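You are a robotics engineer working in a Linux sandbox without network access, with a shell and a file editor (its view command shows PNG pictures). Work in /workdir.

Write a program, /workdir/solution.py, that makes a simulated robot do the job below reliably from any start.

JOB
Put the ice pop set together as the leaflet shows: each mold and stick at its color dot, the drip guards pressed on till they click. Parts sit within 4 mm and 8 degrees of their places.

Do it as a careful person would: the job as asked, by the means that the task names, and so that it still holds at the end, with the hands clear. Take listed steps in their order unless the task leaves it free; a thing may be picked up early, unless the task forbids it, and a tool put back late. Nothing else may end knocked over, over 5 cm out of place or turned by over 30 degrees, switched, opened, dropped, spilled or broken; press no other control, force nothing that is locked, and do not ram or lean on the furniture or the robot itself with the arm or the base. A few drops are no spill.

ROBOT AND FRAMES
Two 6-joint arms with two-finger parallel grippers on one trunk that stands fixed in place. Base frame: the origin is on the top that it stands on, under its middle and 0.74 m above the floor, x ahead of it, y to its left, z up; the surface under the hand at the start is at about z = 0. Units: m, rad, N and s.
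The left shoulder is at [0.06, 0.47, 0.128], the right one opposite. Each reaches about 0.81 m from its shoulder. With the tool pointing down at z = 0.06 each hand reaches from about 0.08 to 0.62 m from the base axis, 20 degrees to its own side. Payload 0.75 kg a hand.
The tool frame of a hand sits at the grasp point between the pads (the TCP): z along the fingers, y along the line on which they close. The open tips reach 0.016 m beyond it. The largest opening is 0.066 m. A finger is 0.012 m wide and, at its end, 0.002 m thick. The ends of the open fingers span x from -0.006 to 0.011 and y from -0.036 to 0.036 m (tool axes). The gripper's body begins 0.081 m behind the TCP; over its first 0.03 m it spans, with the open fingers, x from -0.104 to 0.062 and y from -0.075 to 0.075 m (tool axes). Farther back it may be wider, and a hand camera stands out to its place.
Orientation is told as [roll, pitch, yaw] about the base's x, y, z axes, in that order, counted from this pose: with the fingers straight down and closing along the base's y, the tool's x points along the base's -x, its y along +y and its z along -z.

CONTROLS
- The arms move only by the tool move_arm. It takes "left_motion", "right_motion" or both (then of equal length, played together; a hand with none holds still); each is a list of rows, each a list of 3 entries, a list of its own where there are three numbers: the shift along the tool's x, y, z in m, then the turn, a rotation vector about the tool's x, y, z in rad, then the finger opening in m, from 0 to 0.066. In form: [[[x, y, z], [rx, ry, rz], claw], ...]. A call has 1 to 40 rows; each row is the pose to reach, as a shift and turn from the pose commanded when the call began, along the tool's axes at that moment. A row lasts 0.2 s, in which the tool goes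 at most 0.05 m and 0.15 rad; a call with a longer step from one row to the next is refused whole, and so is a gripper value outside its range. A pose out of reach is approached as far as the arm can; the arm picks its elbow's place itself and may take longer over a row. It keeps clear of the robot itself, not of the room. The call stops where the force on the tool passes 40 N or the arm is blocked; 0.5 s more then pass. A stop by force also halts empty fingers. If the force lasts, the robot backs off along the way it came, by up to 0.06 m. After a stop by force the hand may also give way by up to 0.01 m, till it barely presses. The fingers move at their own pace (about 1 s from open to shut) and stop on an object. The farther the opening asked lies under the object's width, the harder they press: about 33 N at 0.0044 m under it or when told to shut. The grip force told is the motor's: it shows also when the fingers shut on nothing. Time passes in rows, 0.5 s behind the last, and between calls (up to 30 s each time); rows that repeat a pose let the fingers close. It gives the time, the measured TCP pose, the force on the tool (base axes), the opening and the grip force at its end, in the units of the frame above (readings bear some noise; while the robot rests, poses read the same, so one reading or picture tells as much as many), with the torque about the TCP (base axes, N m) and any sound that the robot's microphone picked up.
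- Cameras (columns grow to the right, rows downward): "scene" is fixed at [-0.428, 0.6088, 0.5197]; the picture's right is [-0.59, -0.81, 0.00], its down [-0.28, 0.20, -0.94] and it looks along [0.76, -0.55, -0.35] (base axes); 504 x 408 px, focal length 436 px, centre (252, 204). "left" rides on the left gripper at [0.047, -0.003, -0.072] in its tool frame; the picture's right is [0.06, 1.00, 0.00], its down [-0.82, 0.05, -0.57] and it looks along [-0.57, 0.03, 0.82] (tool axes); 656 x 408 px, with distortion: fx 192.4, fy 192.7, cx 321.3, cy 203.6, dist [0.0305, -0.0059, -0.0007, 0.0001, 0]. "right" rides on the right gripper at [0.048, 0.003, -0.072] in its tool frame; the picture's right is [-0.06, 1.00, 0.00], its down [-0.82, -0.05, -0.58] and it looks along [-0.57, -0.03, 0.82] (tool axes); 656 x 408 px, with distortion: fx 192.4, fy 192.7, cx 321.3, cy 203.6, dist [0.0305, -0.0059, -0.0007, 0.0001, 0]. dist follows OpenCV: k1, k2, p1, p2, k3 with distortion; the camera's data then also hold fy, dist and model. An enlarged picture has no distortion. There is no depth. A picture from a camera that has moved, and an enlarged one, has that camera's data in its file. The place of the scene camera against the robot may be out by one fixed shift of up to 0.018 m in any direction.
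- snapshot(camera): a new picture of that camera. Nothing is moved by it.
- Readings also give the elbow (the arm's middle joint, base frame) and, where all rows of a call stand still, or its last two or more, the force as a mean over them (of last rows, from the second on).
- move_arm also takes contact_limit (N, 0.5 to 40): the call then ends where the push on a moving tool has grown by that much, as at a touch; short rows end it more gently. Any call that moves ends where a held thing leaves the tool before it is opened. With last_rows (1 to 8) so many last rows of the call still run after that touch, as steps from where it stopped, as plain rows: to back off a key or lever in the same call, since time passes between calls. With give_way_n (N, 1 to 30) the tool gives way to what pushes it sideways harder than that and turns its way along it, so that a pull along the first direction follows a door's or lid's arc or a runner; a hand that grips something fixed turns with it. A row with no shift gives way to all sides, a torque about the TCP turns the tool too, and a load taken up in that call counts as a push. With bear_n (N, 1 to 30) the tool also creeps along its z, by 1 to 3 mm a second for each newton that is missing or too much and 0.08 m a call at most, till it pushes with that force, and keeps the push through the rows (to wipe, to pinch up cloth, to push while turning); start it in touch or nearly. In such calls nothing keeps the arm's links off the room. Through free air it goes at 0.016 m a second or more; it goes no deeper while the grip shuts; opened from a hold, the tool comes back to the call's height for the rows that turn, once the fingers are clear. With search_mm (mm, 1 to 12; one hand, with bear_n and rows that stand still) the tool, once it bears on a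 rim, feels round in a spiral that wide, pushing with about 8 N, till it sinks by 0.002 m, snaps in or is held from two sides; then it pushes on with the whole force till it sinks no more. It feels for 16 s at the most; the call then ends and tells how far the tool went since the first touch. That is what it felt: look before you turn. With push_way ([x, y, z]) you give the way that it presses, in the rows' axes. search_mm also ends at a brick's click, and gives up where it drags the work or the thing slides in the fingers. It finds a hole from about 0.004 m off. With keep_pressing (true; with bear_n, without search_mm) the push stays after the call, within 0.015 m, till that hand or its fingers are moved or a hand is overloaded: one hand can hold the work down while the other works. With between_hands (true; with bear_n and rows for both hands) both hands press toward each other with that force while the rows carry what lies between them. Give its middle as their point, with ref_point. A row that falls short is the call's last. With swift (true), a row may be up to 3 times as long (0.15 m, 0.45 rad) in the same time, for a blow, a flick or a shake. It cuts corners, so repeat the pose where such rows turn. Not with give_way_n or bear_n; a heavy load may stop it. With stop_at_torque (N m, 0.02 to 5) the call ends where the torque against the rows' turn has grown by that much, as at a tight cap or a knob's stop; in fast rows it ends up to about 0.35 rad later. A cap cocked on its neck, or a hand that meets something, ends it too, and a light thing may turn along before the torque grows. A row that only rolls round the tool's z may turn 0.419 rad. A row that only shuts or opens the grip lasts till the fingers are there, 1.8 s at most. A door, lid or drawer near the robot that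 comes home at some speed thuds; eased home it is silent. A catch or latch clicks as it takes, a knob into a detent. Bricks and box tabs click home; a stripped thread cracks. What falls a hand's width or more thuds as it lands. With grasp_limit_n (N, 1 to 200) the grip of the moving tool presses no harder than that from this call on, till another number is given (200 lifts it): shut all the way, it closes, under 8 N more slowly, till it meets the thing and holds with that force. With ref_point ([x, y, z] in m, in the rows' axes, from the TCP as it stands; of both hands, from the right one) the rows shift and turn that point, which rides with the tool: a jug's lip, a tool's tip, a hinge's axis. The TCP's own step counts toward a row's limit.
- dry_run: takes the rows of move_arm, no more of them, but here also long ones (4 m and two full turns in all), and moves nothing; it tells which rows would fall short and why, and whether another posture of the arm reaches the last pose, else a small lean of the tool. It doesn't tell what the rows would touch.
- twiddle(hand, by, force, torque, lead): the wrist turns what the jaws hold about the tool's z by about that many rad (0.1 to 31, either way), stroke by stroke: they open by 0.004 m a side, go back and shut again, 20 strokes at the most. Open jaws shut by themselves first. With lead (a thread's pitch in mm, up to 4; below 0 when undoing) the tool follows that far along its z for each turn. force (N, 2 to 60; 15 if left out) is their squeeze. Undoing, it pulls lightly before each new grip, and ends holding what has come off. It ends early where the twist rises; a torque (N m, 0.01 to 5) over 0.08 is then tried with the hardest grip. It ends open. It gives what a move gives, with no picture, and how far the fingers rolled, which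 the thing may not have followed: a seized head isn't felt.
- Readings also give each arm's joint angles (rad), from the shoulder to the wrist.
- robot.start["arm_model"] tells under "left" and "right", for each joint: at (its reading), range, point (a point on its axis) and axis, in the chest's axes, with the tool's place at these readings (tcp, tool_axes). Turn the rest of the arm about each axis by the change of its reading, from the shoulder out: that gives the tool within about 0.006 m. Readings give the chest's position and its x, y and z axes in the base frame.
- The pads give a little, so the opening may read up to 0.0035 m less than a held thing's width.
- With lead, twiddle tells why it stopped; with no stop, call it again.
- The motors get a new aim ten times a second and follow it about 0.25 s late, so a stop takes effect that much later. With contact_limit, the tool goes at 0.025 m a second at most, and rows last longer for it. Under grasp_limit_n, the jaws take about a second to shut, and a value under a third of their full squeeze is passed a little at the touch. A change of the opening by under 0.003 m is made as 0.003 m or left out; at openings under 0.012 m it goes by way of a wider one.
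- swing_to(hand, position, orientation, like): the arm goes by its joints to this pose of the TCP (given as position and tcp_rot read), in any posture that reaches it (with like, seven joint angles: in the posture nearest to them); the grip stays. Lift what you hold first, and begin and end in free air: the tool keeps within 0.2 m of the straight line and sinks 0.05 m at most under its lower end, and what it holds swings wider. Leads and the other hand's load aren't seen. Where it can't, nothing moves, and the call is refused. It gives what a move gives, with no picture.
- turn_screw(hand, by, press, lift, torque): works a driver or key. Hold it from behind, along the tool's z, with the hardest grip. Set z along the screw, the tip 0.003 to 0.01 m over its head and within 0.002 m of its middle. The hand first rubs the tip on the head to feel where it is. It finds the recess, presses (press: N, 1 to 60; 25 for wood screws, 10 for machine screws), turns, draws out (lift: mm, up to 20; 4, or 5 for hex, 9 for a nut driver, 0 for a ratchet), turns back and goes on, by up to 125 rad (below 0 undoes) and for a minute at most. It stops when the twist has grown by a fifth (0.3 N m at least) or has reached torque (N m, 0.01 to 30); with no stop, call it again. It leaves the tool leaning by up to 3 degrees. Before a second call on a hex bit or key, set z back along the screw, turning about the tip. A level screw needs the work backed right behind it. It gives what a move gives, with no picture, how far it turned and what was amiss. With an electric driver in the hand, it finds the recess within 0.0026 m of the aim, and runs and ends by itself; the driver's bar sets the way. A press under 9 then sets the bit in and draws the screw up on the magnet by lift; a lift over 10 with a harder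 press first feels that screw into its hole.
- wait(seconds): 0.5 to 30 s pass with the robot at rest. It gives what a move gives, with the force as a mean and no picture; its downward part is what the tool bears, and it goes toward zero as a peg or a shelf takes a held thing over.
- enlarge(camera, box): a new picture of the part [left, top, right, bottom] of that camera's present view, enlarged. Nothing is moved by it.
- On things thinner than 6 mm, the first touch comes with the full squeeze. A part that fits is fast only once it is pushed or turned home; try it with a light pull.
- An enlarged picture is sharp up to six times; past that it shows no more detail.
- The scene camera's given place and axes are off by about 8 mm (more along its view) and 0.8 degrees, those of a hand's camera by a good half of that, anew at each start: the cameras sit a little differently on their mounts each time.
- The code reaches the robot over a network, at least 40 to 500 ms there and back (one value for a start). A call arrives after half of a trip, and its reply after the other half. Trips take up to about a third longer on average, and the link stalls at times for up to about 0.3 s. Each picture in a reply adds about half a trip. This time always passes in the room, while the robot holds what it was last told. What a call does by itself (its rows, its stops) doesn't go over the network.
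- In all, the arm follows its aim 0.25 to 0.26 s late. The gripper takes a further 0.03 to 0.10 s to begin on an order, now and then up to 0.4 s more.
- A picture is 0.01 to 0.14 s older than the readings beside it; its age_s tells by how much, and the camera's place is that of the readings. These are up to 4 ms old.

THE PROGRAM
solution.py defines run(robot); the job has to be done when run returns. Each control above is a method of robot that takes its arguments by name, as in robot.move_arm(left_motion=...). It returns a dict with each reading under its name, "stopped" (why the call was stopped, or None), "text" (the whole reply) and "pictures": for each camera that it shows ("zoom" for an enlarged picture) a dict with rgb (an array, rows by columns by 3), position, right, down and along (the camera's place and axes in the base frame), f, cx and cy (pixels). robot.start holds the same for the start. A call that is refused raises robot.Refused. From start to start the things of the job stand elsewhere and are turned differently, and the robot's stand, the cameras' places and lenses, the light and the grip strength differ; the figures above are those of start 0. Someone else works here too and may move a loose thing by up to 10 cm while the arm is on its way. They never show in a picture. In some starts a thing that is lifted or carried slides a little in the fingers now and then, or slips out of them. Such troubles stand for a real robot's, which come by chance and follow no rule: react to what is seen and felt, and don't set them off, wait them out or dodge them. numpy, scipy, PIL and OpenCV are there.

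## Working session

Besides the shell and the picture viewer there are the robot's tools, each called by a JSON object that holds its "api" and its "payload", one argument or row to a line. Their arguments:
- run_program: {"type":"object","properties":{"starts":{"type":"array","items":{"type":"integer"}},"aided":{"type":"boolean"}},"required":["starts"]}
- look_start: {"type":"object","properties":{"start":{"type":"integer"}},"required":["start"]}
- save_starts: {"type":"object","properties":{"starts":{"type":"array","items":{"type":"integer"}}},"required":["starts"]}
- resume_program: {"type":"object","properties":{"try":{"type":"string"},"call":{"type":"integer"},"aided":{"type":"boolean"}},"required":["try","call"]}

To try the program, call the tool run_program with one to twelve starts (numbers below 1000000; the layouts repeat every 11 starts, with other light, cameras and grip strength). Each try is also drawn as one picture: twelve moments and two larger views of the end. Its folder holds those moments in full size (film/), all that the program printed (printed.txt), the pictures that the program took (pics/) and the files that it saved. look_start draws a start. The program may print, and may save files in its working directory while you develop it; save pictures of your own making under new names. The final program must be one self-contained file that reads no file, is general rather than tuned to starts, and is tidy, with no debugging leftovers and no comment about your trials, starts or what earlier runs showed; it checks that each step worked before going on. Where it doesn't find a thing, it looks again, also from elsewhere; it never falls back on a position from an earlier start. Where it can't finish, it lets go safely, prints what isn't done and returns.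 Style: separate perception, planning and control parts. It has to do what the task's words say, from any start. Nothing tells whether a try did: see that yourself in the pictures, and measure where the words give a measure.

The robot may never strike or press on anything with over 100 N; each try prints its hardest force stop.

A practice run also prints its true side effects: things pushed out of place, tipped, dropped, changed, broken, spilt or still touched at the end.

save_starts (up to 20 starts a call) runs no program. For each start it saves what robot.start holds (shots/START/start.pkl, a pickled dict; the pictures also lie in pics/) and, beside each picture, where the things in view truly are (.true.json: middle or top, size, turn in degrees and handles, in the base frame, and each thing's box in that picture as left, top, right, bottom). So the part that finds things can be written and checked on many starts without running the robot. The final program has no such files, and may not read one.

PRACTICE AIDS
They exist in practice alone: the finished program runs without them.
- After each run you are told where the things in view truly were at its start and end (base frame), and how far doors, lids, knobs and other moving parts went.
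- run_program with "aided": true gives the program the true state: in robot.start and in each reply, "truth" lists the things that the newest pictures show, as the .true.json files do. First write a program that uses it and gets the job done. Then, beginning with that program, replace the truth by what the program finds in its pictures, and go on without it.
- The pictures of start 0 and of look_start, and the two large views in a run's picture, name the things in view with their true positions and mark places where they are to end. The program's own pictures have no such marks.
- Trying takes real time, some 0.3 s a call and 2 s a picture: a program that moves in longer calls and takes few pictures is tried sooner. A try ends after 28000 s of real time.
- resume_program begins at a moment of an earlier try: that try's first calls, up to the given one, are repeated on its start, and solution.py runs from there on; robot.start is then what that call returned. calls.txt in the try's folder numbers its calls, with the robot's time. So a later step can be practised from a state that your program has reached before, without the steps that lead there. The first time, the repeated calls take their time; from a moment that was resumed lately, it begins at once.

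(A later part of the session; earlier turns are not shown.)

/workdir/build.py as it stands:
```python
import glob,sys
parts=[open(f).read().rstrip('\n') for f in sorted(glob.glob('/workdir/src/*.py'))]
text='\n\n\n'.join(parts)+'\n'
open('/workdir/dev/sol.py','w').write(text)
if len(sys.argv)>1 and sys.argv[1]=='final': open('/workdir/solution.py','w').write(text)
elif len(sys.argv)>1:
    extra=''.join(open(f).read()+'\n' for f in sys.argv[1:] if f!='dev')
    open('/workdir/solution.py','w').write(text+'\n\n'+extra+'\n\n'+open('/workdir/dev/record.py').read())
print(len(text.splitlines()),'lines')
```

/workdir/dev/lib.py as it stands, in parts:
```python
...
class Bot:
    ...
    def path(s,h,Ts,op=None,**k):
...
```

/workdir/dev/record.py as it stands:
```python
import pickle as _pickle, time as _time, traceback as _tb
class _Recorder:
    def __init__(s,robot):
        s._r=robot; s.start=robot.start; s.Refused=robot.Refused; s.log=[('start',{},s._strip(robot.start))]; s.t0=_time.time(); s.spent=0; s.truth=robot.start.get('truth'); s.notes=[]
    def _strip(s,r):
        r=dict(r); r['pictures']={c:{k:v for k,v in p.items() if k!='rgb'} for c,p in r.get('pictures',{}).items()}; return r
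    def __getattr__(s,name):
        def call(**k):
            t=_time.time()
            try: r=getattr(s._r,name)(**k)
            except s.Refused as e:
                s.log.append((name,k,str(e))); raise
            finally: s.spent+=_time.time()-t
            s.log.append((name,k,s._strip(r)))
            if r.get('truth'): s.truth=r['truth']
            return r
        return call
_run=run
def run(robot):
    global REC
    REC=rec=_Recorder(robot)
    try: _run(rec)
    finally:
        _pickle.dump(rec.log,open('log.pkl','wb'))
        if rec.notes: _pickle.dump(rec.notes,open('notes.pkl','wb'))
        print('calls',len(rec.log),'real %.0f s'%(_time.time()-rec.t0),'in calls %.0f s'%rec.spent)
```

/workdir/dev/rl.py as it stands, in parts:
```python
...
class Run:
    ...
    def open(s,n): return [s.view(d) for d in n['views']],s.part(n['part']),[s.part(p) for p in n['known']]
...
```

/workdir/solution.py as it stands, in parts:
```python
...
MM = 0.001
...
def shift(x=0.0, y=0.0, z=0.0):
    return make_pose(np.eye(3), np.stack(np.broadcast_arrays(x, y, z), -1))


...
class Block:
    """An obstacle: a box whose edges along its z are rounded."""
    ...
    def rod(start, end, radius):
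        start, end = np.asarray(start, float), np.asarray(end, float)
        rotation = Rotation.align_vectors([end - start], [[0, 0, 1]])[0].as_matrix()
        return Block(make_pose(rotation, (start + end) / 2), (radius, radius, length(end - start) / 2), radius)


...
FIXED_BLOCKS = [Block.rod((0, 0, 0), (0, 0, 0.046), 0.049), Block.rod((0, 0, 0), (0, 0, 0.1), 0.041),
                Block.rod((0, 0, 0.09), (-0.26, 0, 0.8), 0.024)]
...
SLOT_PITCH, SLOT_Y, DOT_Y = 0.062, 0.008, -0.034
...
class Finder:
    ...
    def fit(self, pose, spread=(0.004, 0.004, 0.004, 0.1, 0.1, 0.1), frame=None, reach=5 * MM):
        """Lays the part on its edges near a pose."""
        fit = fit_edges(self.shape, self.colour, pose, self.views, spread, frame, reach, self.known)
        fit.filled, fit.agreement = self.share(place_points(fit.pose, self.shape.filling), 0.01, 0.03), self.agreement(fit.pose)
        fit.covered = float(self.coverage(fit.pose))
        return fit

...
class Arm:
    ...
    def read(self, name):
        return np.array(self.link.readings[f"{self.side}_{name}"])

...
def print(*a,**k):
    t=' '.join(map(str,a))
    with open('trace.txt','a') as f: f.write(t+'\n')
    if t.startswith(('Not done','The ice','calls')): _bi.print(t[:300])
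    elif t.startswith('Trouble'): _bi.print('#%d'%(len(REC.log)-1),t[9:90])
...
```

{"api": "run_program", "payload": {
  "starts": [127,138,149,160,171,182,193,141,152],
  "aided": true
}}

```text
start 127: the program ran to its end; ended at 1322 s after 516 calls; force stops 0; side effects: none; picture: runs/034_start127/film.png
truly, at the start (base frame, m): ice pop stand middle [0.098, -0.107, 0.009], turned -119.0 degrees; ice pop mold middle [-0.118, 0.321, 0.012], turned -56.0 degrees; ice pop stick middle [0.358, -0.19, 0.064], turned -49.0 degrees; ice pop mold middle [0.05, 0.048, 0.023], turned 46.0 degrees; ice pop stick middle [0.44, -0.286, 0.064], turned -49.0 degrees; ice pop mold middle [0.126, 0.137, 0.012], turned -24.0 degrees; ice pop stick middle [0.318, -0.143, 0.064], turned -49.0 degrees; ice pop mold middle [-0.137, 0.127, 0.053], turned -44.0 degrees; ice pop stick middle [0.4, -0.239, 0.064], turned -49.0 degrees; drip guard middle [0.206, -0.225, 0.017], turned -169.0 degrees; drip guard middle [0.279, -0.259, 0.017], turned -49.0 degrees; drip guard middle [0.319, -0.306, 0.017], turned -49.0 degrees; drip guard middle [0.36, -0.353, 0.017], turned -49.0 degrees; stick board middle [0.337, -0.25, 0.022], turned -49.0 degrees; leaflet middle [0.549, -0.099, 0.133], turned -48.0 degrees
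truly, at the end (base frame, m): ice pop stand middle [0.096, -0.105, 0.009], turned -119.0 degrees; ice pop mold middle [0.148, -0.027, 0.049], turned 61.0 degrees; ice pop stick middle [0.149, -0.027, 0.085], turned -119.0 degrees; ice pop mold middle [0.119, -0.082, 0.049], turned -119.0 degrees; ice pop stick middle [0.119, -0.082, 0.085], turned 61.0 degrees; ice pop mold middle [0.088, -0.136, 0.049], turned -118.0 degrees; ice pop stick middle [0.088, -0.136, 0.085], turned -119.0 degrees; ice pop mold middle [0.058, -0.191, 0.049], turned -119.0 degrees; ice pop stick middle [0.058, -0.191, 0.085], turned 60.0 degrees; drip guard middle [0.088, -0.136, 0.096], turned -119.0 degrees; drip guard middle [0.119, -0.082, 0.096], turned 61.0 degrees; drip guard middle [0.058, -0.191, 0.096], turned 61.0 degrees; drip guard middle [0.148, -0.027, 0.096], turned 62.0 degrees; stick board middle [0.338, -0.249, 0.022], turned -49.0 degrees
#139 the right arm has no free way.
#302 the right arm stopped: stopped in row 16 (right hand): the held thing left the to
#303 the drip guard slipped out.
#367 the drip guard is not where it was.
The ice pop set is put together.
calls 517 real 2689 s in calls 2349 s

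start 138: the program ran to its end; ended at 1275 s after 550 calls; force stops 0; side effects: none; picture: runs/034_start138/film.png
truly, at the start (base frame, m): ice pop stand middle [0.098, -0.107, 0.009], turned -119.0 degrees; ice pop mold middle [-0.118, 0.321, 0.012], turned -56.0 degrees; ice pop stick middle [0.358, -0.19, 0.064], turned -49.0 degrees; ice pop mold middle [0.05, 0.048, 0.023], turned 46.0 degrees; ice pop stick middle [0.44, -0.286, 0.064], turned -49.0 degrees; ice pop mold middle [0.126, 0.137, 0.012], turned -24.0 degrees; ice pop stick middle [0.318, -0.143, 0.064], turned -49.0 degrees; ice pop mold middle [-0.137, 0.127, 0.053], turned -44.0 degrees; ice pop stick middle [0.4, -0.239, 0.064], turned -49.0 degrees; drip guard middle [0.206, -0.225, 0.017], turned -169.0 degrees; drip guard middle [0.279, -0.259, 0.017], turned -49.0 degrees; drip guard middle [0.319, -0.306, 0.017], turned -49.0 degrees; drip guard middle [0.36, -0.353, 0.017], turned -49.0 degrees; leaflet middle [0.549, -0.099, 0.133], turned -48.0 degrees; stick board middle [0.337, -0.25, 0.022], turned -49.0 degrees; fire extinguisher middle [0.672, 0.106, 0.12], turned -45.0 degrees
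truly, at the end (base frame, m): ice pop stand middle [0.096, -0.098, 0.009], turned -119.0 degrees; ice pop mold middle [0.147, -0.021, 0.049], turned 61.0 degrees; ice pop stick middle [0.147, -0.02, 0.085], turned 61.0 degrees; ice pop mold middle [0.118, -0.076, 0.049], turned 61.0 degrees; ice pop stick middle [0.118, -0.076, 0.085], turned -119.0 degrees; ice pop mold middle [0.088, -0.13, 0.049], turned -119.0 degrees; ice pop stick middle [0.088, -0.129, 0.085], turned 62.0 degrees; ice pop mold middle [0.058, -0.183, 0.049], turned -119.0 degrees; ice pop stick middle [0.058, -0.183, 0.085], turned 61.0 degrees; drip guard middle [0.058, -0.183, 0.096], turned -119.0 degrees; drip guard middle [0.118, -0.076, 0.096], turned -119.0 degrees; drip guard middle [0.147, -0.021, 0.096], turned -119.0 degrees; drip guard middle [0.088, -0.13, 0.096], turned -119.0 degrees; stick board middle [0.337, -0.25, 0.022], turned -49.0 degrees
#145 the right arm has no free way.
#196 the part does not go in.
#209 the part does not go in.
#228 the part does not go in.
#247 the part does not go in.
The ice pop set is put together.
calls 551 real 2725 s in calls 2470 s

start 149: the program ran to its end; ended at 1103 s after 459 calls; force stops 0; side effects: none; picture: runs/034_start149/film.png
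truly, at the start (base frame, m): ice pop stand middle [0.098, -0.107, 0.009], turned -119.0 degrees; ice pop mold middle [-0.118, 0.321, 0.012], turned -56.0 degrees; ice pop stick middle [0.358, -0.19, 0.064], turned -49.0 degrees; ice pop mold middle [0.05, 0.048, 0.023], turned 46.0 degrees; ice pop stick middle [0.44, -0.286, 0.064], turned -49.0 degrees; ice pop mold middle [0.126, 0.137, 0.012], turned -24.0 degrees; ice pop stick middle [0.318, -0.143, 0.064], turned -49.0 degrees; ice pop mold middle [-0.137, 0.127, 0.053], turned -44.0 degrees; ice pop stick middle [0.4, -0.239, 0.064], turned -49.0 degrees; drip guard middle [0.206, -0.225, 0.017], turned -169.0 degrees; drip guard middle [0.279, -0.259, 0.017], turned -49.0 degrees; drip guard middle [0.319, -0.306, 0.017], turned -49.0 degrees; drip guard middle [0.36, -0.353, 0.017], turned -49.0 degrees; stick board middle [0.337, -0.25, 0.022], turned -49.0 degrees; leaflet middle [0.549, -0.099, 0.133], turned -48.0 degrees
truly, at the end (base frame, m): ice pop stand middle [0.097, -0.108, 0.009], turned -119.0 degrees; ice pop mold middle [0.149, -0.031, 0.049], turned 61.0 degrees; ice pop stick middle [0.149, -0.031, 0.085], turned 61.0 degrees; ice pop mold middle [0.119, -0.085, 0.049], turned -119.0 degrees; ice pop stick middle [0.119, -0.085, 0.085], turned 60.0 degrees; ice pop mold middle [0.089, -0.139, 0.049], turned -119.0 degrees; ice pop stick middle [0.089, -0.14, 0.085], turned 60.0 degrees; ice pop mold middle [0.059, -0.193, 0.049], turned -120.0 degrees; ice pop stick middle [0.059, -0.194, 0.085], turned 61.0 degrees; drip guard middle [0.059, -0.193, 0.096], turned -120.0 degrees; drip guard middle [0.119, -0.085, 0.096], turned 60.0 degrees; drip guard middle [0.149, -0.031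, 0.096], turned -119.0 degrees; drip guard middle [0.089, -0.139, 0.096], turned 61.0 degrees; stick board middle [0.337, -0.251, 0.022], turned -49.0 degrees
#139 the right arm has no free way.
The ice pop set is put together.
calls 460 real 2413 s in calls 2157 s

start 160: the program ran to its end; ended at 1026 s after 450 calls; force stops 0; side effects: none; picture: runs/034_start160/film.png
truly, at the start (base frame, m): ice pop stand middle [0.098, -0.107, 0.009], turned -119.0 degrees; ice pop stick middle [0.358, -0.19, 0.064], turned -49.0 degrees; ice pop mold middle [0.05, 0.048, 0.023], turned 46.0 degrees; ice pop stick middle [0.44, -0.286, 0.064], turned -49.0 degrees; ice pop mold middle [0.126, 0.137, 0.012], turned -24.0 degrees; ice pop stick middle [0.318, -0.143, 0.064], turned -49.0 degrees; ice pop mold middle [-0.137, 0.127, 0.053], turned -44.0 degrees; ice pop stick middle [0.4, -0.239, 0.064], turned -49.0 degrees; drip guard middle [0.206, -0.225, 0.017], turned -169.0 degrees; drip guard middle [0.279, -0.259, 0.017], turned -49.0 degrees; drip guard middle [0.319, -0.306, 0.017], turned -49.0 degrees; drip guard middle [0.36, -0.353, 0.017], turned -49.0 degrees; stick board middle [0.337, -0.25, 0.022], turned -49.0 degrees; leaflet middle [0.549, -0.099, 0.133], turned -48.0 degrees
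truly, at the end (base frame, m): ice pop stand middle [0.097, -0.107, 0.009], turned -119.0 degrees; ice pop mold middle [0.15, -0.03, 0.049], turned 61.0 degrees; ice pop stick middle [0.149, -0.03, 0.085], turned 62.0 degrees; ice pop mold middle [0.119, -0.084, 0.049], turned -119.0 degrees; ice pop stick middle [0.119, -0.085, 0.085], turned 61.0 degrees; ice pop mold middle [0.089, -0.138, 0.049], turned -119.0 degrees; ice pop stick middle [0.089, -0.138, 0.085], turned -118.0 degrees; ice pop mold middle [0.059, -0.192, 0.049], turned -119.0 degrees; ice pop stick middle [0.059, -0.192, 0.085], turned -119.0 degrees; drip guard middle [0.059, -0.192, 0.096], turned 61.0 degrees; drip guard middle [0.15, -0.03, 0.096], turned 61.0 degrees; drip guard middle [0.119, -0.084, 0.096], turned -120.0 degrees; drip guard middle [0.089, -0.138, 0.096], turned 60.0 degrees; stick board middle [0.337, -0.25, 0.022], turned -49.0 degrees
#119 the right arm has no free way.
The ice pop set is put together.
calls 451 real 2191 s in calls 1936 s

start 171: the program ran to its end; ended at 1163 s after 488 calls; force stops 0; side effects: none; picture: runs/034_start171/film.png
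truly, at the start (base frame, m): ice pop stand middle [0.098, -0.107, 0.009], turned -119.0 degrees; ice pop mold middle [-0.118, 0.321, 0.012], turned -56.0 degrees; ice pop stick middle [0.358, -0.19, 0.064], turned -49.0 degrees; ice pop mold middle [0.05, 0.048, 0.023], turned 46.0 degrees; ice pop stick middle [0.44, -0.286, 0.064], turned -49.0 degrees; ice pop mold middle [0.126, 0.137, 0.012], turned -24.0 degrees; ice pop stick middle [0.318, -0.143, 0.064], turned -49.0 degrees; ice pop mold middle [-0.137, 0.127, 0.053], turned -44.0 degrees; ice pop stick middle [0.4, -0.239, 0.064], turned -49.0 degrees; drip guard middle [0.206, -0.225, 0.017], turned -169.0 degrees; drip guard middle [0.279, -0.259, 0.017], turned -49.0 degrees; drip guard middle [0.319, -0.306, 0.017], turned -49.0 degrees; drip guard middle [0.36, -0.353, 0.017], turned -49.0 degrees; stick board middle [0.337, -0.25, 0.022], turned -49.0 degrees; leaflet middle [0.549, -0.099, 0.133], turned -48.0 degrees
truly, at the end (base frame, m): ice pop stand middle [0.096, -0.109, 0.009], turned -120.0 degrees; ice pop mold middle [0.149, -0.032, 0.049], turned 60.0 degrees; ice pop stick middle [0.149, -0.032, 0.085], turned 63.0 degrees; ice pop mold middle [0.119, -0.086, 0.049], turned -120.0 degrees; ice pop stick middle [0.119, -0.085, 0.085], turned -120.0 degrees; ice pop mold middle [0.088, -0.14, 0.049], turned -120.0 degrees; ice pop stick middle [0.088, -0.14, 0.085], turned 61.0 degrees; ice pop mold middle [0.057, -0.194, 0.049], turned -120.0 degrees; ice pop stick middle [0.057, -0.194, 0.085], turned 61.0 degrees; drip guard middle [0.119, -0.086, 0.096], turned 61.0 degrees; drip guard middle [0.088, -0.14, 0.096], turned 61.0 degrees; drip guard middle [0.057, -0.194,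 0.096], turned -119.0 degrees; drip guard middle [0.149, -0.032, 0.096], turned 61.0 degrees; stick board middle [0.337, -0.25, 0.022], turned -49.0 degrees
#120 the green mold is not where it was.
#125 the right arm has no free way.
The ice pop set is put together.
calls 489 real 2464 s in calls 2167 s

start 182: the program ran to its end; ended at 1142 s after 465 calls; force stops 0; side effects: none; picture: runs/034_start182/film.png
truly, at the start (base frame, m): ice pop stand middle [0.098, -0.107, 0.009], turned -119.0 degrees; ice pop mold middle [-0.118, 0.321, 0.012], turned -56.0 degrees; ice pop stick middle [0.358, -0.19, 0.064], turned -49.0 degrees; ice pop mold middle [0.05, 0.048, 0.023], turned 46.0 degrees; ice pop stick middle [0.44, -0.286, 0.064], turned -49.0 degrees; ice pop mold middle [0.126, 0.137, 0.012], turned -24.0 degrees; ice pop stick middle [0.318, -0.143, 0.064], turned -49.0 degrees; ice pop mold middle [-0.137, 0.127, 0.053], turned -44.0 degrees; ice pop stick middle [0.4, -0.239, 0.064], turned -49.0 degrees; drip guard middle [0.206, -0.225, 0.017], turned -169.0 degrees; drip guard middle [0.279, -0.259, 0.017], turned -49.0 degrees; drip guard middle [0.319, -0.306, 0.017], turned -49.0 degrees; drip guard middle [0.36, -0.353, 0.017], turned -49.0 degrees; stick board middle [0.337, -0.25, 0.022], turned -49.0 degrees; leaflet middle [0.549, -0.099, 0.133], turned -48.0 degrees
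truly, at the end (base frame, m): ice pop stand middle [0.097, -0.109, 0.009], turned -119.0 degrees; ice pop mold middle [0.15, -0.032, 0.049], turned 61.0 degrees; ice pop stick middle [0.149, -0.032, 0.085], turned 61.0 degrees; ice pop mold middle [0.119, -0.085, 0.049], turned -119.0 degrees; ice pop stick middle [0.119, -0.086, 0.085], turned 62.0 degrees; ice pop mold middle [0.089, -0.14, 0.049], turned -119.0 degrees; ice pop stick middle [0.088, -0.139, 0.085], turned -120.0 degrees; ice pop mold middle [0.057, -0.194, 0.049], turned -119.0 degrees; ice pop stick middle [0.057, -0.194, 0.085], turned 62.0 degrees; drip guard middle [0.057, -0.194, 0.096], turned 61.0 degrees; drip guard middle [0.15, -0.032, 0.096], turned 60.0 degrees; drip guard middle [0.089, -0.14, 0.096], turned -120.0 degrees; drip guard middle [0.119, -0.085, 0.096], turned 60.0 degrees; stick board middle [0.337, -0.25, 0.022], turned -49.0 degrees
#114 the right arm has no free way.
#182 the green mold does not sit right.
The ice pop set is put together.
calls 466 real 2418 s in calls 2126 s

start 193: the program ran to its end; ended at 1059 s after 470 calls; force stops 0; side effects: none; picture: runs/034_start193/film.png
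truly, at the start (base frame, m): ice pop stand middle [0.098, -0.107, 0.009], turned -119.0 degrees; ice pop mold middle [-0.118, 0.321, 0.012], turned -56.0 degrees; ice pop stick middle [0.358, -0.19, 0.064], turned -49.0 degrees; ice pop mold middle [0.05, 0.048, 0.023], turned 46.0 degrees; ice pop stick middle [0.44, -0.286, 0.064], turned -49.0 degrees; ice pop mold middle [0.126, 0.137, 0.012], turned -24.0 degrees; ice pop stick middle [0.318, -0.143, 0.064], turned -49.0 degrees; ice pop mold middle [-0.137, 0.127, 0.053], turned -44.0 degrees; ice pop stick middle [0.4, -0.239, 0.064], turned -49.0 degrees; drip guard middle [0.206, -0.225, 0.017], turned -169.0 degrees; drip guard middle [0.279, -0.259, 0.017], turned -49.0 degrees; drip guard middle [0.319, -0.306, 0.017], turned -49.0 degrees; drip guard middle [0.36, -0.353, 0.017], turned -49.0 degrees; stick board middle [0.337, -0.25, 0.022], turned -49.0 degrees; leaflet middle [0.549, -0.099, 0.133], turned -48.0 degrees
truly, at the end (base frame, m): ice pop stand middle [0.095, -0.108, 0.009], turned -119.0 degrees; ice pop mold middle [0.147, -0.03, 0.049], turned 61.0 degrees; ice pop stick middle [0.147, -0.031, 0.085], turned 62.0 degrees; ice pop mold middle [0.117, -0.084, 0.049], turned -119.0 degrees; ice pop stick middle [0.117, -0.084, 0.085], turned 62.0 degrees; ice pop mold middle [0.087, -0.139, 0.049], turned -119.0 degrees; ice pop stick middle [0.086, -0.138, 0.085], turned -119.0 degrees; ice pop mold middle [0.057, -0.193, 0.049], turned -119.0 degrees; ice pop stick middle [0.057, -0.193, 0.085], turned 61.0 degrees; drip guard middle [0.087, -0.139, 0.096], turned 60.0 degrees; drip guard middle [0.057, -0.193, 0.096], turned -119.0 degrees; drip guard middle [0.147, -0.03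, 0.096], turned -119.0 degrees; drip guard middle [0.117, -0.084, 0.096], turned 61.0 degrees; stick board middle [0.337, -0.25, 0.022], turned -49.0 degrees
#134 the part does not go in.
#149 the right arm has no free way.
The ice pop set is put together.
calls 471 real 2301 s in calls 2036 s

start 141: the program ran to its end; ended at 1040 s after 511 calls; force stops 0; side effects: none; picture: runs/034_start141/film.png
truly, at the start (base frame, m): ice pop stand middle [0.216, -0.113, 0.009], turned 162.0 degrees; ice pop mold middle [0.477, 0.217, 0.023], turned -84.0 degrees; ice pop stick middle [0.355, -0.319, 0.064], turned -93.0 degrees; ice pop mold middle [0.25, 0.117, 0.053], turned -89.0 degrees; ice pop stick middle [0.347, -0.446, 0.064], turned -93.0 degrees; ice pop mold middle [0.358, 0.046, 0.012], turned 86.0 degrees; ice pop stick middle [0.359, -0.258, 0.064], turned -93.0 degrees; ice pop mold middle [0.301, 0.362, 0.023], turned -3.0 degrees; ice pop stick middle [0.351, -0.384, 0.064], turned -93.0 degrees; drip guard middle [0.194, -0.25, 0.014], turned 91.0 degrees; drip guard middle [0.25, -0.314, 0.017], turned -93.0 degrees; drip guard middle [0.223, -0.38, 0.017], turned -86.0 degrees; drip guard middle [0.24, -0.463, 0.017], turned -11.0 degrees; stick board middle [0.298, -0.348, 0.022], turned -93.0 degrees; mold board middle [0.3, 0.2, 0.012], turned -90.0 degrees; leaflet middle [0.546, -0.428, 0.133], turned -92.0 degrees
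truly, at the end (base frame, m): ice pop stand middle [0.216, -0.112, 0.009], turned 161.0 degrees; ice pop mold middle [0.301, -0.149, 0.049], turned 161.0 degrees; ice pop stick middle [0.301, -0.149, 0.085], turned -19.0 degrees; ice pop mold middle [0.243, -0.129, 0.049], turned -19.0 degrees; ice pop stick middle [0.243, -0.129, 0.085], turned -19.0 degrees; ice pop mold middle [0.184, -0.109, 0.049], turned -18.0 degrees; ice pop stick middle [0.184, -0.109, 0.085], turned -19.0 degrees; ice pop mold middle [0.126, -0.09, 0.049], turned 161.0 degrees; ice pop stick middle [0.126, -0.09, 0.085], turned -18.0 degrees; drip guard middle [0.243, -0.129, 0.096], turned 161.0 degrees; drip guard middle [0.301, -0.149, 0.096], turned 161.0 degrees; drip guard middle [0.184, -0.109, 0.096], turned 162.0 degrees; drip guard middle [0.126, -0.09, 0.096], turned 161.0 degrees; stick board middle [0.298, -0.349, 0.022], turned -94.0 degrees; leaflet middle [0.546, -0.428, 0.133], turned -92.0 degrees; mold board middle [0.3, 0.2, 0.012], turned -90.0 degrees
#143 the part does not go in.
#160 the part does not go in.
#170 the part does not go in.
#182 the part does not go in.
The ice pop set is put together.
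calls 512 real 2284 s in calls 2108 s

start 152: the program ran to its end; ended at 936 s after 431 calls; force stops 0; side effects: none; picture: runs/034_start152/film.png
truly, at the start (base frame, m): ice pop stand middle [0.216, -0.114, 0.009], turned 162.0 degrees; ice pop mold middle [0.477, 0.217, 0.023], turned -84.0 degrees; ice pop stick middle [0.355, -0.32, 0.064], turned -94.0 degrees; ice pop mold middle [0.25, 0.117, 0.053], turned -89.0 degrees; ice pop stick middle [0.347, -0.446, 0.064], turned -94.0 degrees; ice pop mold middle [0.358, 0.046, 0.012], turned 86.0 degrees; ice pop stick middle [0.359, -0.258, 0.064], turned -94.0 degrees; ice pop mold middle [0.301, 0.362, 0.023], turned -3.0 degrees; ice pop stick middle [0.351, -0.384, 0.064], turned -94.0 degrees; drip guard middle [0.194, -0.25, 0.014], turned 91.0 degrees; drip guard middle [0.25, -0.314, 0.017], turned -94.0 degrees; drip guard middle [0.223, -0.38, 0.017], turned -86.0 degrees; drip guard middle [0.24, -0.463, 0.017], turned -11.0 degrees; stick board middle [0.298, -0.348, 0.022], turned -94.0 degrees; mold board middle [0.3, 0.2, 0.012], turned -90.0 degrees; leaflet middle [0.546, -0.428, 0.133], turned -92.0 degrees
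truly, at the end (base frame, m): ice pop stand middle [0.215, -0.114, 0.009], turned 162.0 degrees; ice pop mold middle [0.3, -0.15, 0.049], turned 162.0 degrees; ice pop stick middle [0.3, -0.151, 0.085], turned -17.0 degrees; ice pop mold middle [0.242, -0.131, 0.049], turned -18.0 degrees; ice pop stick middle [0.242, -0.131, 0.085], turned -17.0 degrees; ice pop mold middle [0.183, -0.112, 0.049], turned -18.0 degrees; ice pop stick middle [0.183, -0.111, 0.085], turned -17.0 degrees; ice pop mold middle [0.124, -0.093, 0.049], turned 162.0 degrees; ice pop stick middle [0.125, -0.093, 0.085], turned -18.0 degrees; drip guard middle [0.242, -0.131, 0.096], turned 162.0 degrees; drip guard middle [0.3, -0.15, 0.096], turned 162.0 degrees; drip guard middle [0.124, -0.093, 0.096], turned -18.0 degrees; drip guard middle [0.183, -0.112, 0.096], turned -18.0 degrees; stick board middle [0.298, -0.349, 0.022], turned -94.0 degrees; leaflet middle [0.546, -0.428, 0.133], turned -92.0 degrees; mold board middle [0.3, 0.2, 0.012], turned -90.0 degrees
The ice pop set is put together.
calls 432 real 2059 s in calls 1880 s
```

```bash
cd /workdir && diff -rq src src_034; python build.py final && python -m py_compile solution.py && wc -l solution.py && awk '{ if (length($0)>135) print FILENAME": "FNR": "length($0) }' solution.py; grep -n -i -E "open\(|pickle|truth|imwrite|savez|np\.load|debug|trace|TODO|start [0-9]|trial|run 0" solution.py | head -20; head -40 solution.py
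```

```text
2436 lines
2436 solution.py
solution.py: 152: 139
solution.py: 847: 136
"""Puts the ice pop set together: molds into the stand, drip guards pressed on, sticks through the guards.

The file runs from the general to the particular: geometry, models, perception, planning, control, and the job.
Poses are 4 x 4 matrices in the base frame; most functions take stacks of them as well.
"""
import itertools
from copy import copy
from dataclasses import dataclass, field, replace

import cv2
import numpy as np
from scipy import ndimage
from scipy.spatial import ConvexHull
from scipy.spatial.transform import Rotation

# ---------------------------------------------------------------------------------------------------------------------
# Geometry
# ---------------------------------------------------------------------------------------------------------------------

X, Y, Z = 0, 1, 2
MM = 0.001
DEG = np.pi / 180


def make_pose(rotation, position):
    rotation, position = np.asarray(rotation, float), np.asarray(position, float)
    pose = np.zeros(np.broadcast_shapes(rotation.shape[:-2], position.shape[:-1]) + (4, 4))
    pose[..., :3, :3], pose[..., :3, 3], pose[..., 3, 3] = rotation, position, 1
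    return pose


def shift(x=0.0, y=0.0, z=0.0):
    return make_pose(np.eye(3), np.stack(np.broadcast_arrays(x, y, z), -1))


def turn(axis, angle):
    i, j = (axis + 1) % 3, (axis + 2) % 3
    pose = np.zeros(np.shape(angle) + (4, 4))
    pose[..., axis, axis] = pose[..., 3, 3] = 1
    pose[..., i, i] = pose[..., j, j] = np.cos(angle)
```

```bash
cd /workdir && sed -n '150,153p;845,848p' solution.py; cp solution.py final_035.py; grep -n "#" solution.py | grep -v -- "-----" | head -100
```

```text
                Block.rod((0, 0, 0.09), (-0.26, 0, 0.8), 0.024)]
for _x, _y, _z in SHOULDER.values():
    FIXED_BLOCKS += [Block.rod((_x, _y, 0), (_x, _y, height), radius) for height, radius in ((0.012, 0.108), (0.08, 0.074), (0.17, 0.062))]
    FIXED_BLOCKS += [Block(shift(_x - 0.14, _y, 0.03), (0.07, 0.06, 0.03))]
    best = max(fits, key=lambda fit: fit.quality).pose
    # The slots repeat, so that fit may be off by one or two of them.
    fits = [finder.fit(best @ shift(slots * SLOT_PITCH), [0.01] * 3 + [0.1] * 3, reach=(2 + abs(slots)) * MM) for slots in range(-2, 3)]
    return max(fits, key=lambda fit: fit.quality * fit.support)
17:# Geometry
130:# Models: the robot
143:# Cross sections of a finger from its tip back: z, least and greatest x, inner and outer face beyond the jaw's line.
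146:# The rest of the hand as boxes (x from, to, y from, to, z from, to): rail, camera, motor, bracket, wrist.
154:# The robot itself keeps its hands, as if they were wide open, this far from its feet.
239:# Models: the parts. Each has its origin in its middle, z up as it finally stands, x across its thin side.
362:STICK.lengths[np.abs(STICK.directions[:, X]) > 0.99] *= 3  # its short edges tell the most about its place and lean
364:# The ways in which each part can lie: a turn about one of its axes, in degrees.
379:    seat: float  # height of its middle over that of its base
380:    depth: float  # how far it sinks into its base
381:    leeway: tuple  # how far off its foot may be, across and along, and still go in
382:    lift: float  # how far it has to rise to come free of a holder
383:    grips: dict  # the heights at which it can be gripped, with their drawbacks
384:    asides: tuple  # how far off its axis it can be gripped, as a share of the way to its edge
385:    leans: dict  # the hand's leans against it, in degrees, with their drawbacks; above zero it points to the camera's side
386:    setbacks: tuple  # how far the pads may stay short of its middle
387:    wide_cost: float  # drawback of a grip across its wide side
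388:    lookout: tuple  # how far aside of and above its entry it is held to see the base
389:    drops: tuple  # how far over its seat it may be let go
390:    rests: tuple  # the ways in which it may be put down for a new grip
391:    tries: tuple  # how often its seat is tried, in an upright and in a steep grip, before it is put down for a new one
394:# From some leans the camera looks straight into a mold's mouth, and cannot tell how it has turned between the pads.
421:    slot: int = None  # at which slot it is seated
437:# Perception
474:        # Lamps and shadows shift a tint between warm and cool, but hardly between green and magenta.
503:        self.row_stress = 0.0  # how much more the edges along the picture's rows count
551:    quality: float = 0.0  # the share of the expected edges that were found; middling where few are expected
552:    support: float = 0.0  # their number
553:    information: np.ndarray = None  # how firmly they fix the pose
554:    filled: float = 0.0  # how well the part's colour fills it
555:    agreement: float = 0.0  # that, less how far the colour runs on round it
556:    covered: float = 0.0  # how much of the patch of that colour it covers
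569:    fitting: np.ndarray  # how well the colour inside suits the part
846:    # The slots repeat, so that fit may be off by one or two of them.
908:    # At a glancing angle a blade pales toward its end, so edges that fit clearly better overrule its colour.
1029:LEAFLET_LEAN = 0.55  # how far the leaflet falls back for its height, at the least
1222:# Planning
1225:AMPLE = 0.03  # a gap that counts as plenty
1226:TIGHTNESS = MM * np.array([-3, 0, 0.5, 5, 15]), (7, 3, 1.2, 0.2, 0)  # gaps and their costs; below zero they eat into margins
1227:OVER_PARTS = 0.145  # a height that clears whatever part stands on the table
1228:APPROACH = 0.045  # the straight stretch before a grip and after a release
1229:HOVER = 0.014  # the height over its entry from which a part goes straight down
1230:PAD = shift(0.003, 0, 0.008)  # the middle of the pads in the tool's frame
1233:DRAW = 0.03  # how far a wedged mold is drawn along the table
1245:    barred: list = field(default_factory=list)  # it was stopped short of them
1246:    unreached: list = field(default_factory=list)  # no way led to them
1515:    EASY, FAIR = 3.0, 7.0  # the costs up to which no detour, and no further detour, is sought
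1516:    DETOUR = 1.0  # the cost of a rest on the table
1520:        self.random, self.troubles = np.random.default_rng(0), 0  # the troubles since the job last got on
1698:# Control
1949:# The job
1958:        self.views = []  # those since something last moved
1960:        self.leaflet_lean = 0.0  # the room over the leaflet's slope is not used unless it is needed
```

```bash
cd /workdir && python - <<'EOF'
import sys
sys.path.insert(0,'dev')
import re,glob
for f in glob.glob('src/*.py'):
    s=open(f).read()
    a="    FIXED_BLOCKS += [Block.rod((_x, _y, 0), (_x, _y, height), radius) for height, radius in ((0.012, 0.108), (0.08, 0.074), (0.17, 0.062))]\n"
    b="    FIXED_BLOCKS += [Block.rod((_x, _y, 0), (_x, _y, height), radius)\n                     for height, radius in ((0.012, 0.108), (0.08, 0.074), (0.17, 0.062))]\n"
    c="    fits = [finder.fit(best @ shift(slots * SLOT_PITCH), [0.01] * 3 + [0.1] * 3, reach=(2 + abs(slots)) * MM) for slots in range(-2, 3)]\n"
    d="    fits = [finder.fit(best @ shift(slots * SLOT_PITCH), [0.01] * 3 + [0.1] * 3, reach=(2 + abs(slots)) * MM)\n            for slots in range(-2, 3)]\n"
    t=s.replace(a,b).replace(c,d)
    if t!=s: print('changed',f); open(f,'w').write(t)
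EOF
python build.py final && python -m py_compile solution.py && diff solution.py final_035.py; python - <<'EOF'
import ast
a=ast.dump(ast.parse(open('/workdir/solution.py').read())); b=ast.dump(ast.parse(open('/workdir/final_035.py').read()))
print('same AST',a==b)
EOF
cp solution.py final_035.py; cp -r src src_035
```

```text
changed src/d_perception.py
changed src/b_robot.py
2438 lines
152,153c152
<     FIXED_BLOCKS += [Block.rod((_x, _y, 0), (_x, _y, height), radius)
<                      for height, radius in ((0.012, 0.108), (0.08, 0.074), (0.17, 0.062))]
---
>     FIXED_BLOCKS += [Block.rod((_x, _y, 0), (_x, _y, height), radius) for height, radius in ((0.012, 0.108), (0.08, 0.074), (0.17, 0.062))]
848,849c847
<     fits = [finder.fit(best @ shift(slots * SLOT_PITCH), [0.01] * 3 + [0.1] * 3, reach=(2 + abs(slots)) * MM)
<             for slots in range(-2, 3)]
---
>     fits = [finder.fit(best @ shift(slots * SLOT_PITCH), [0.01] * 3 + [0.1] * 3, reach=(2 + abs(slots)) * MM) for slots in range(-2, 3)]
same AST True
```

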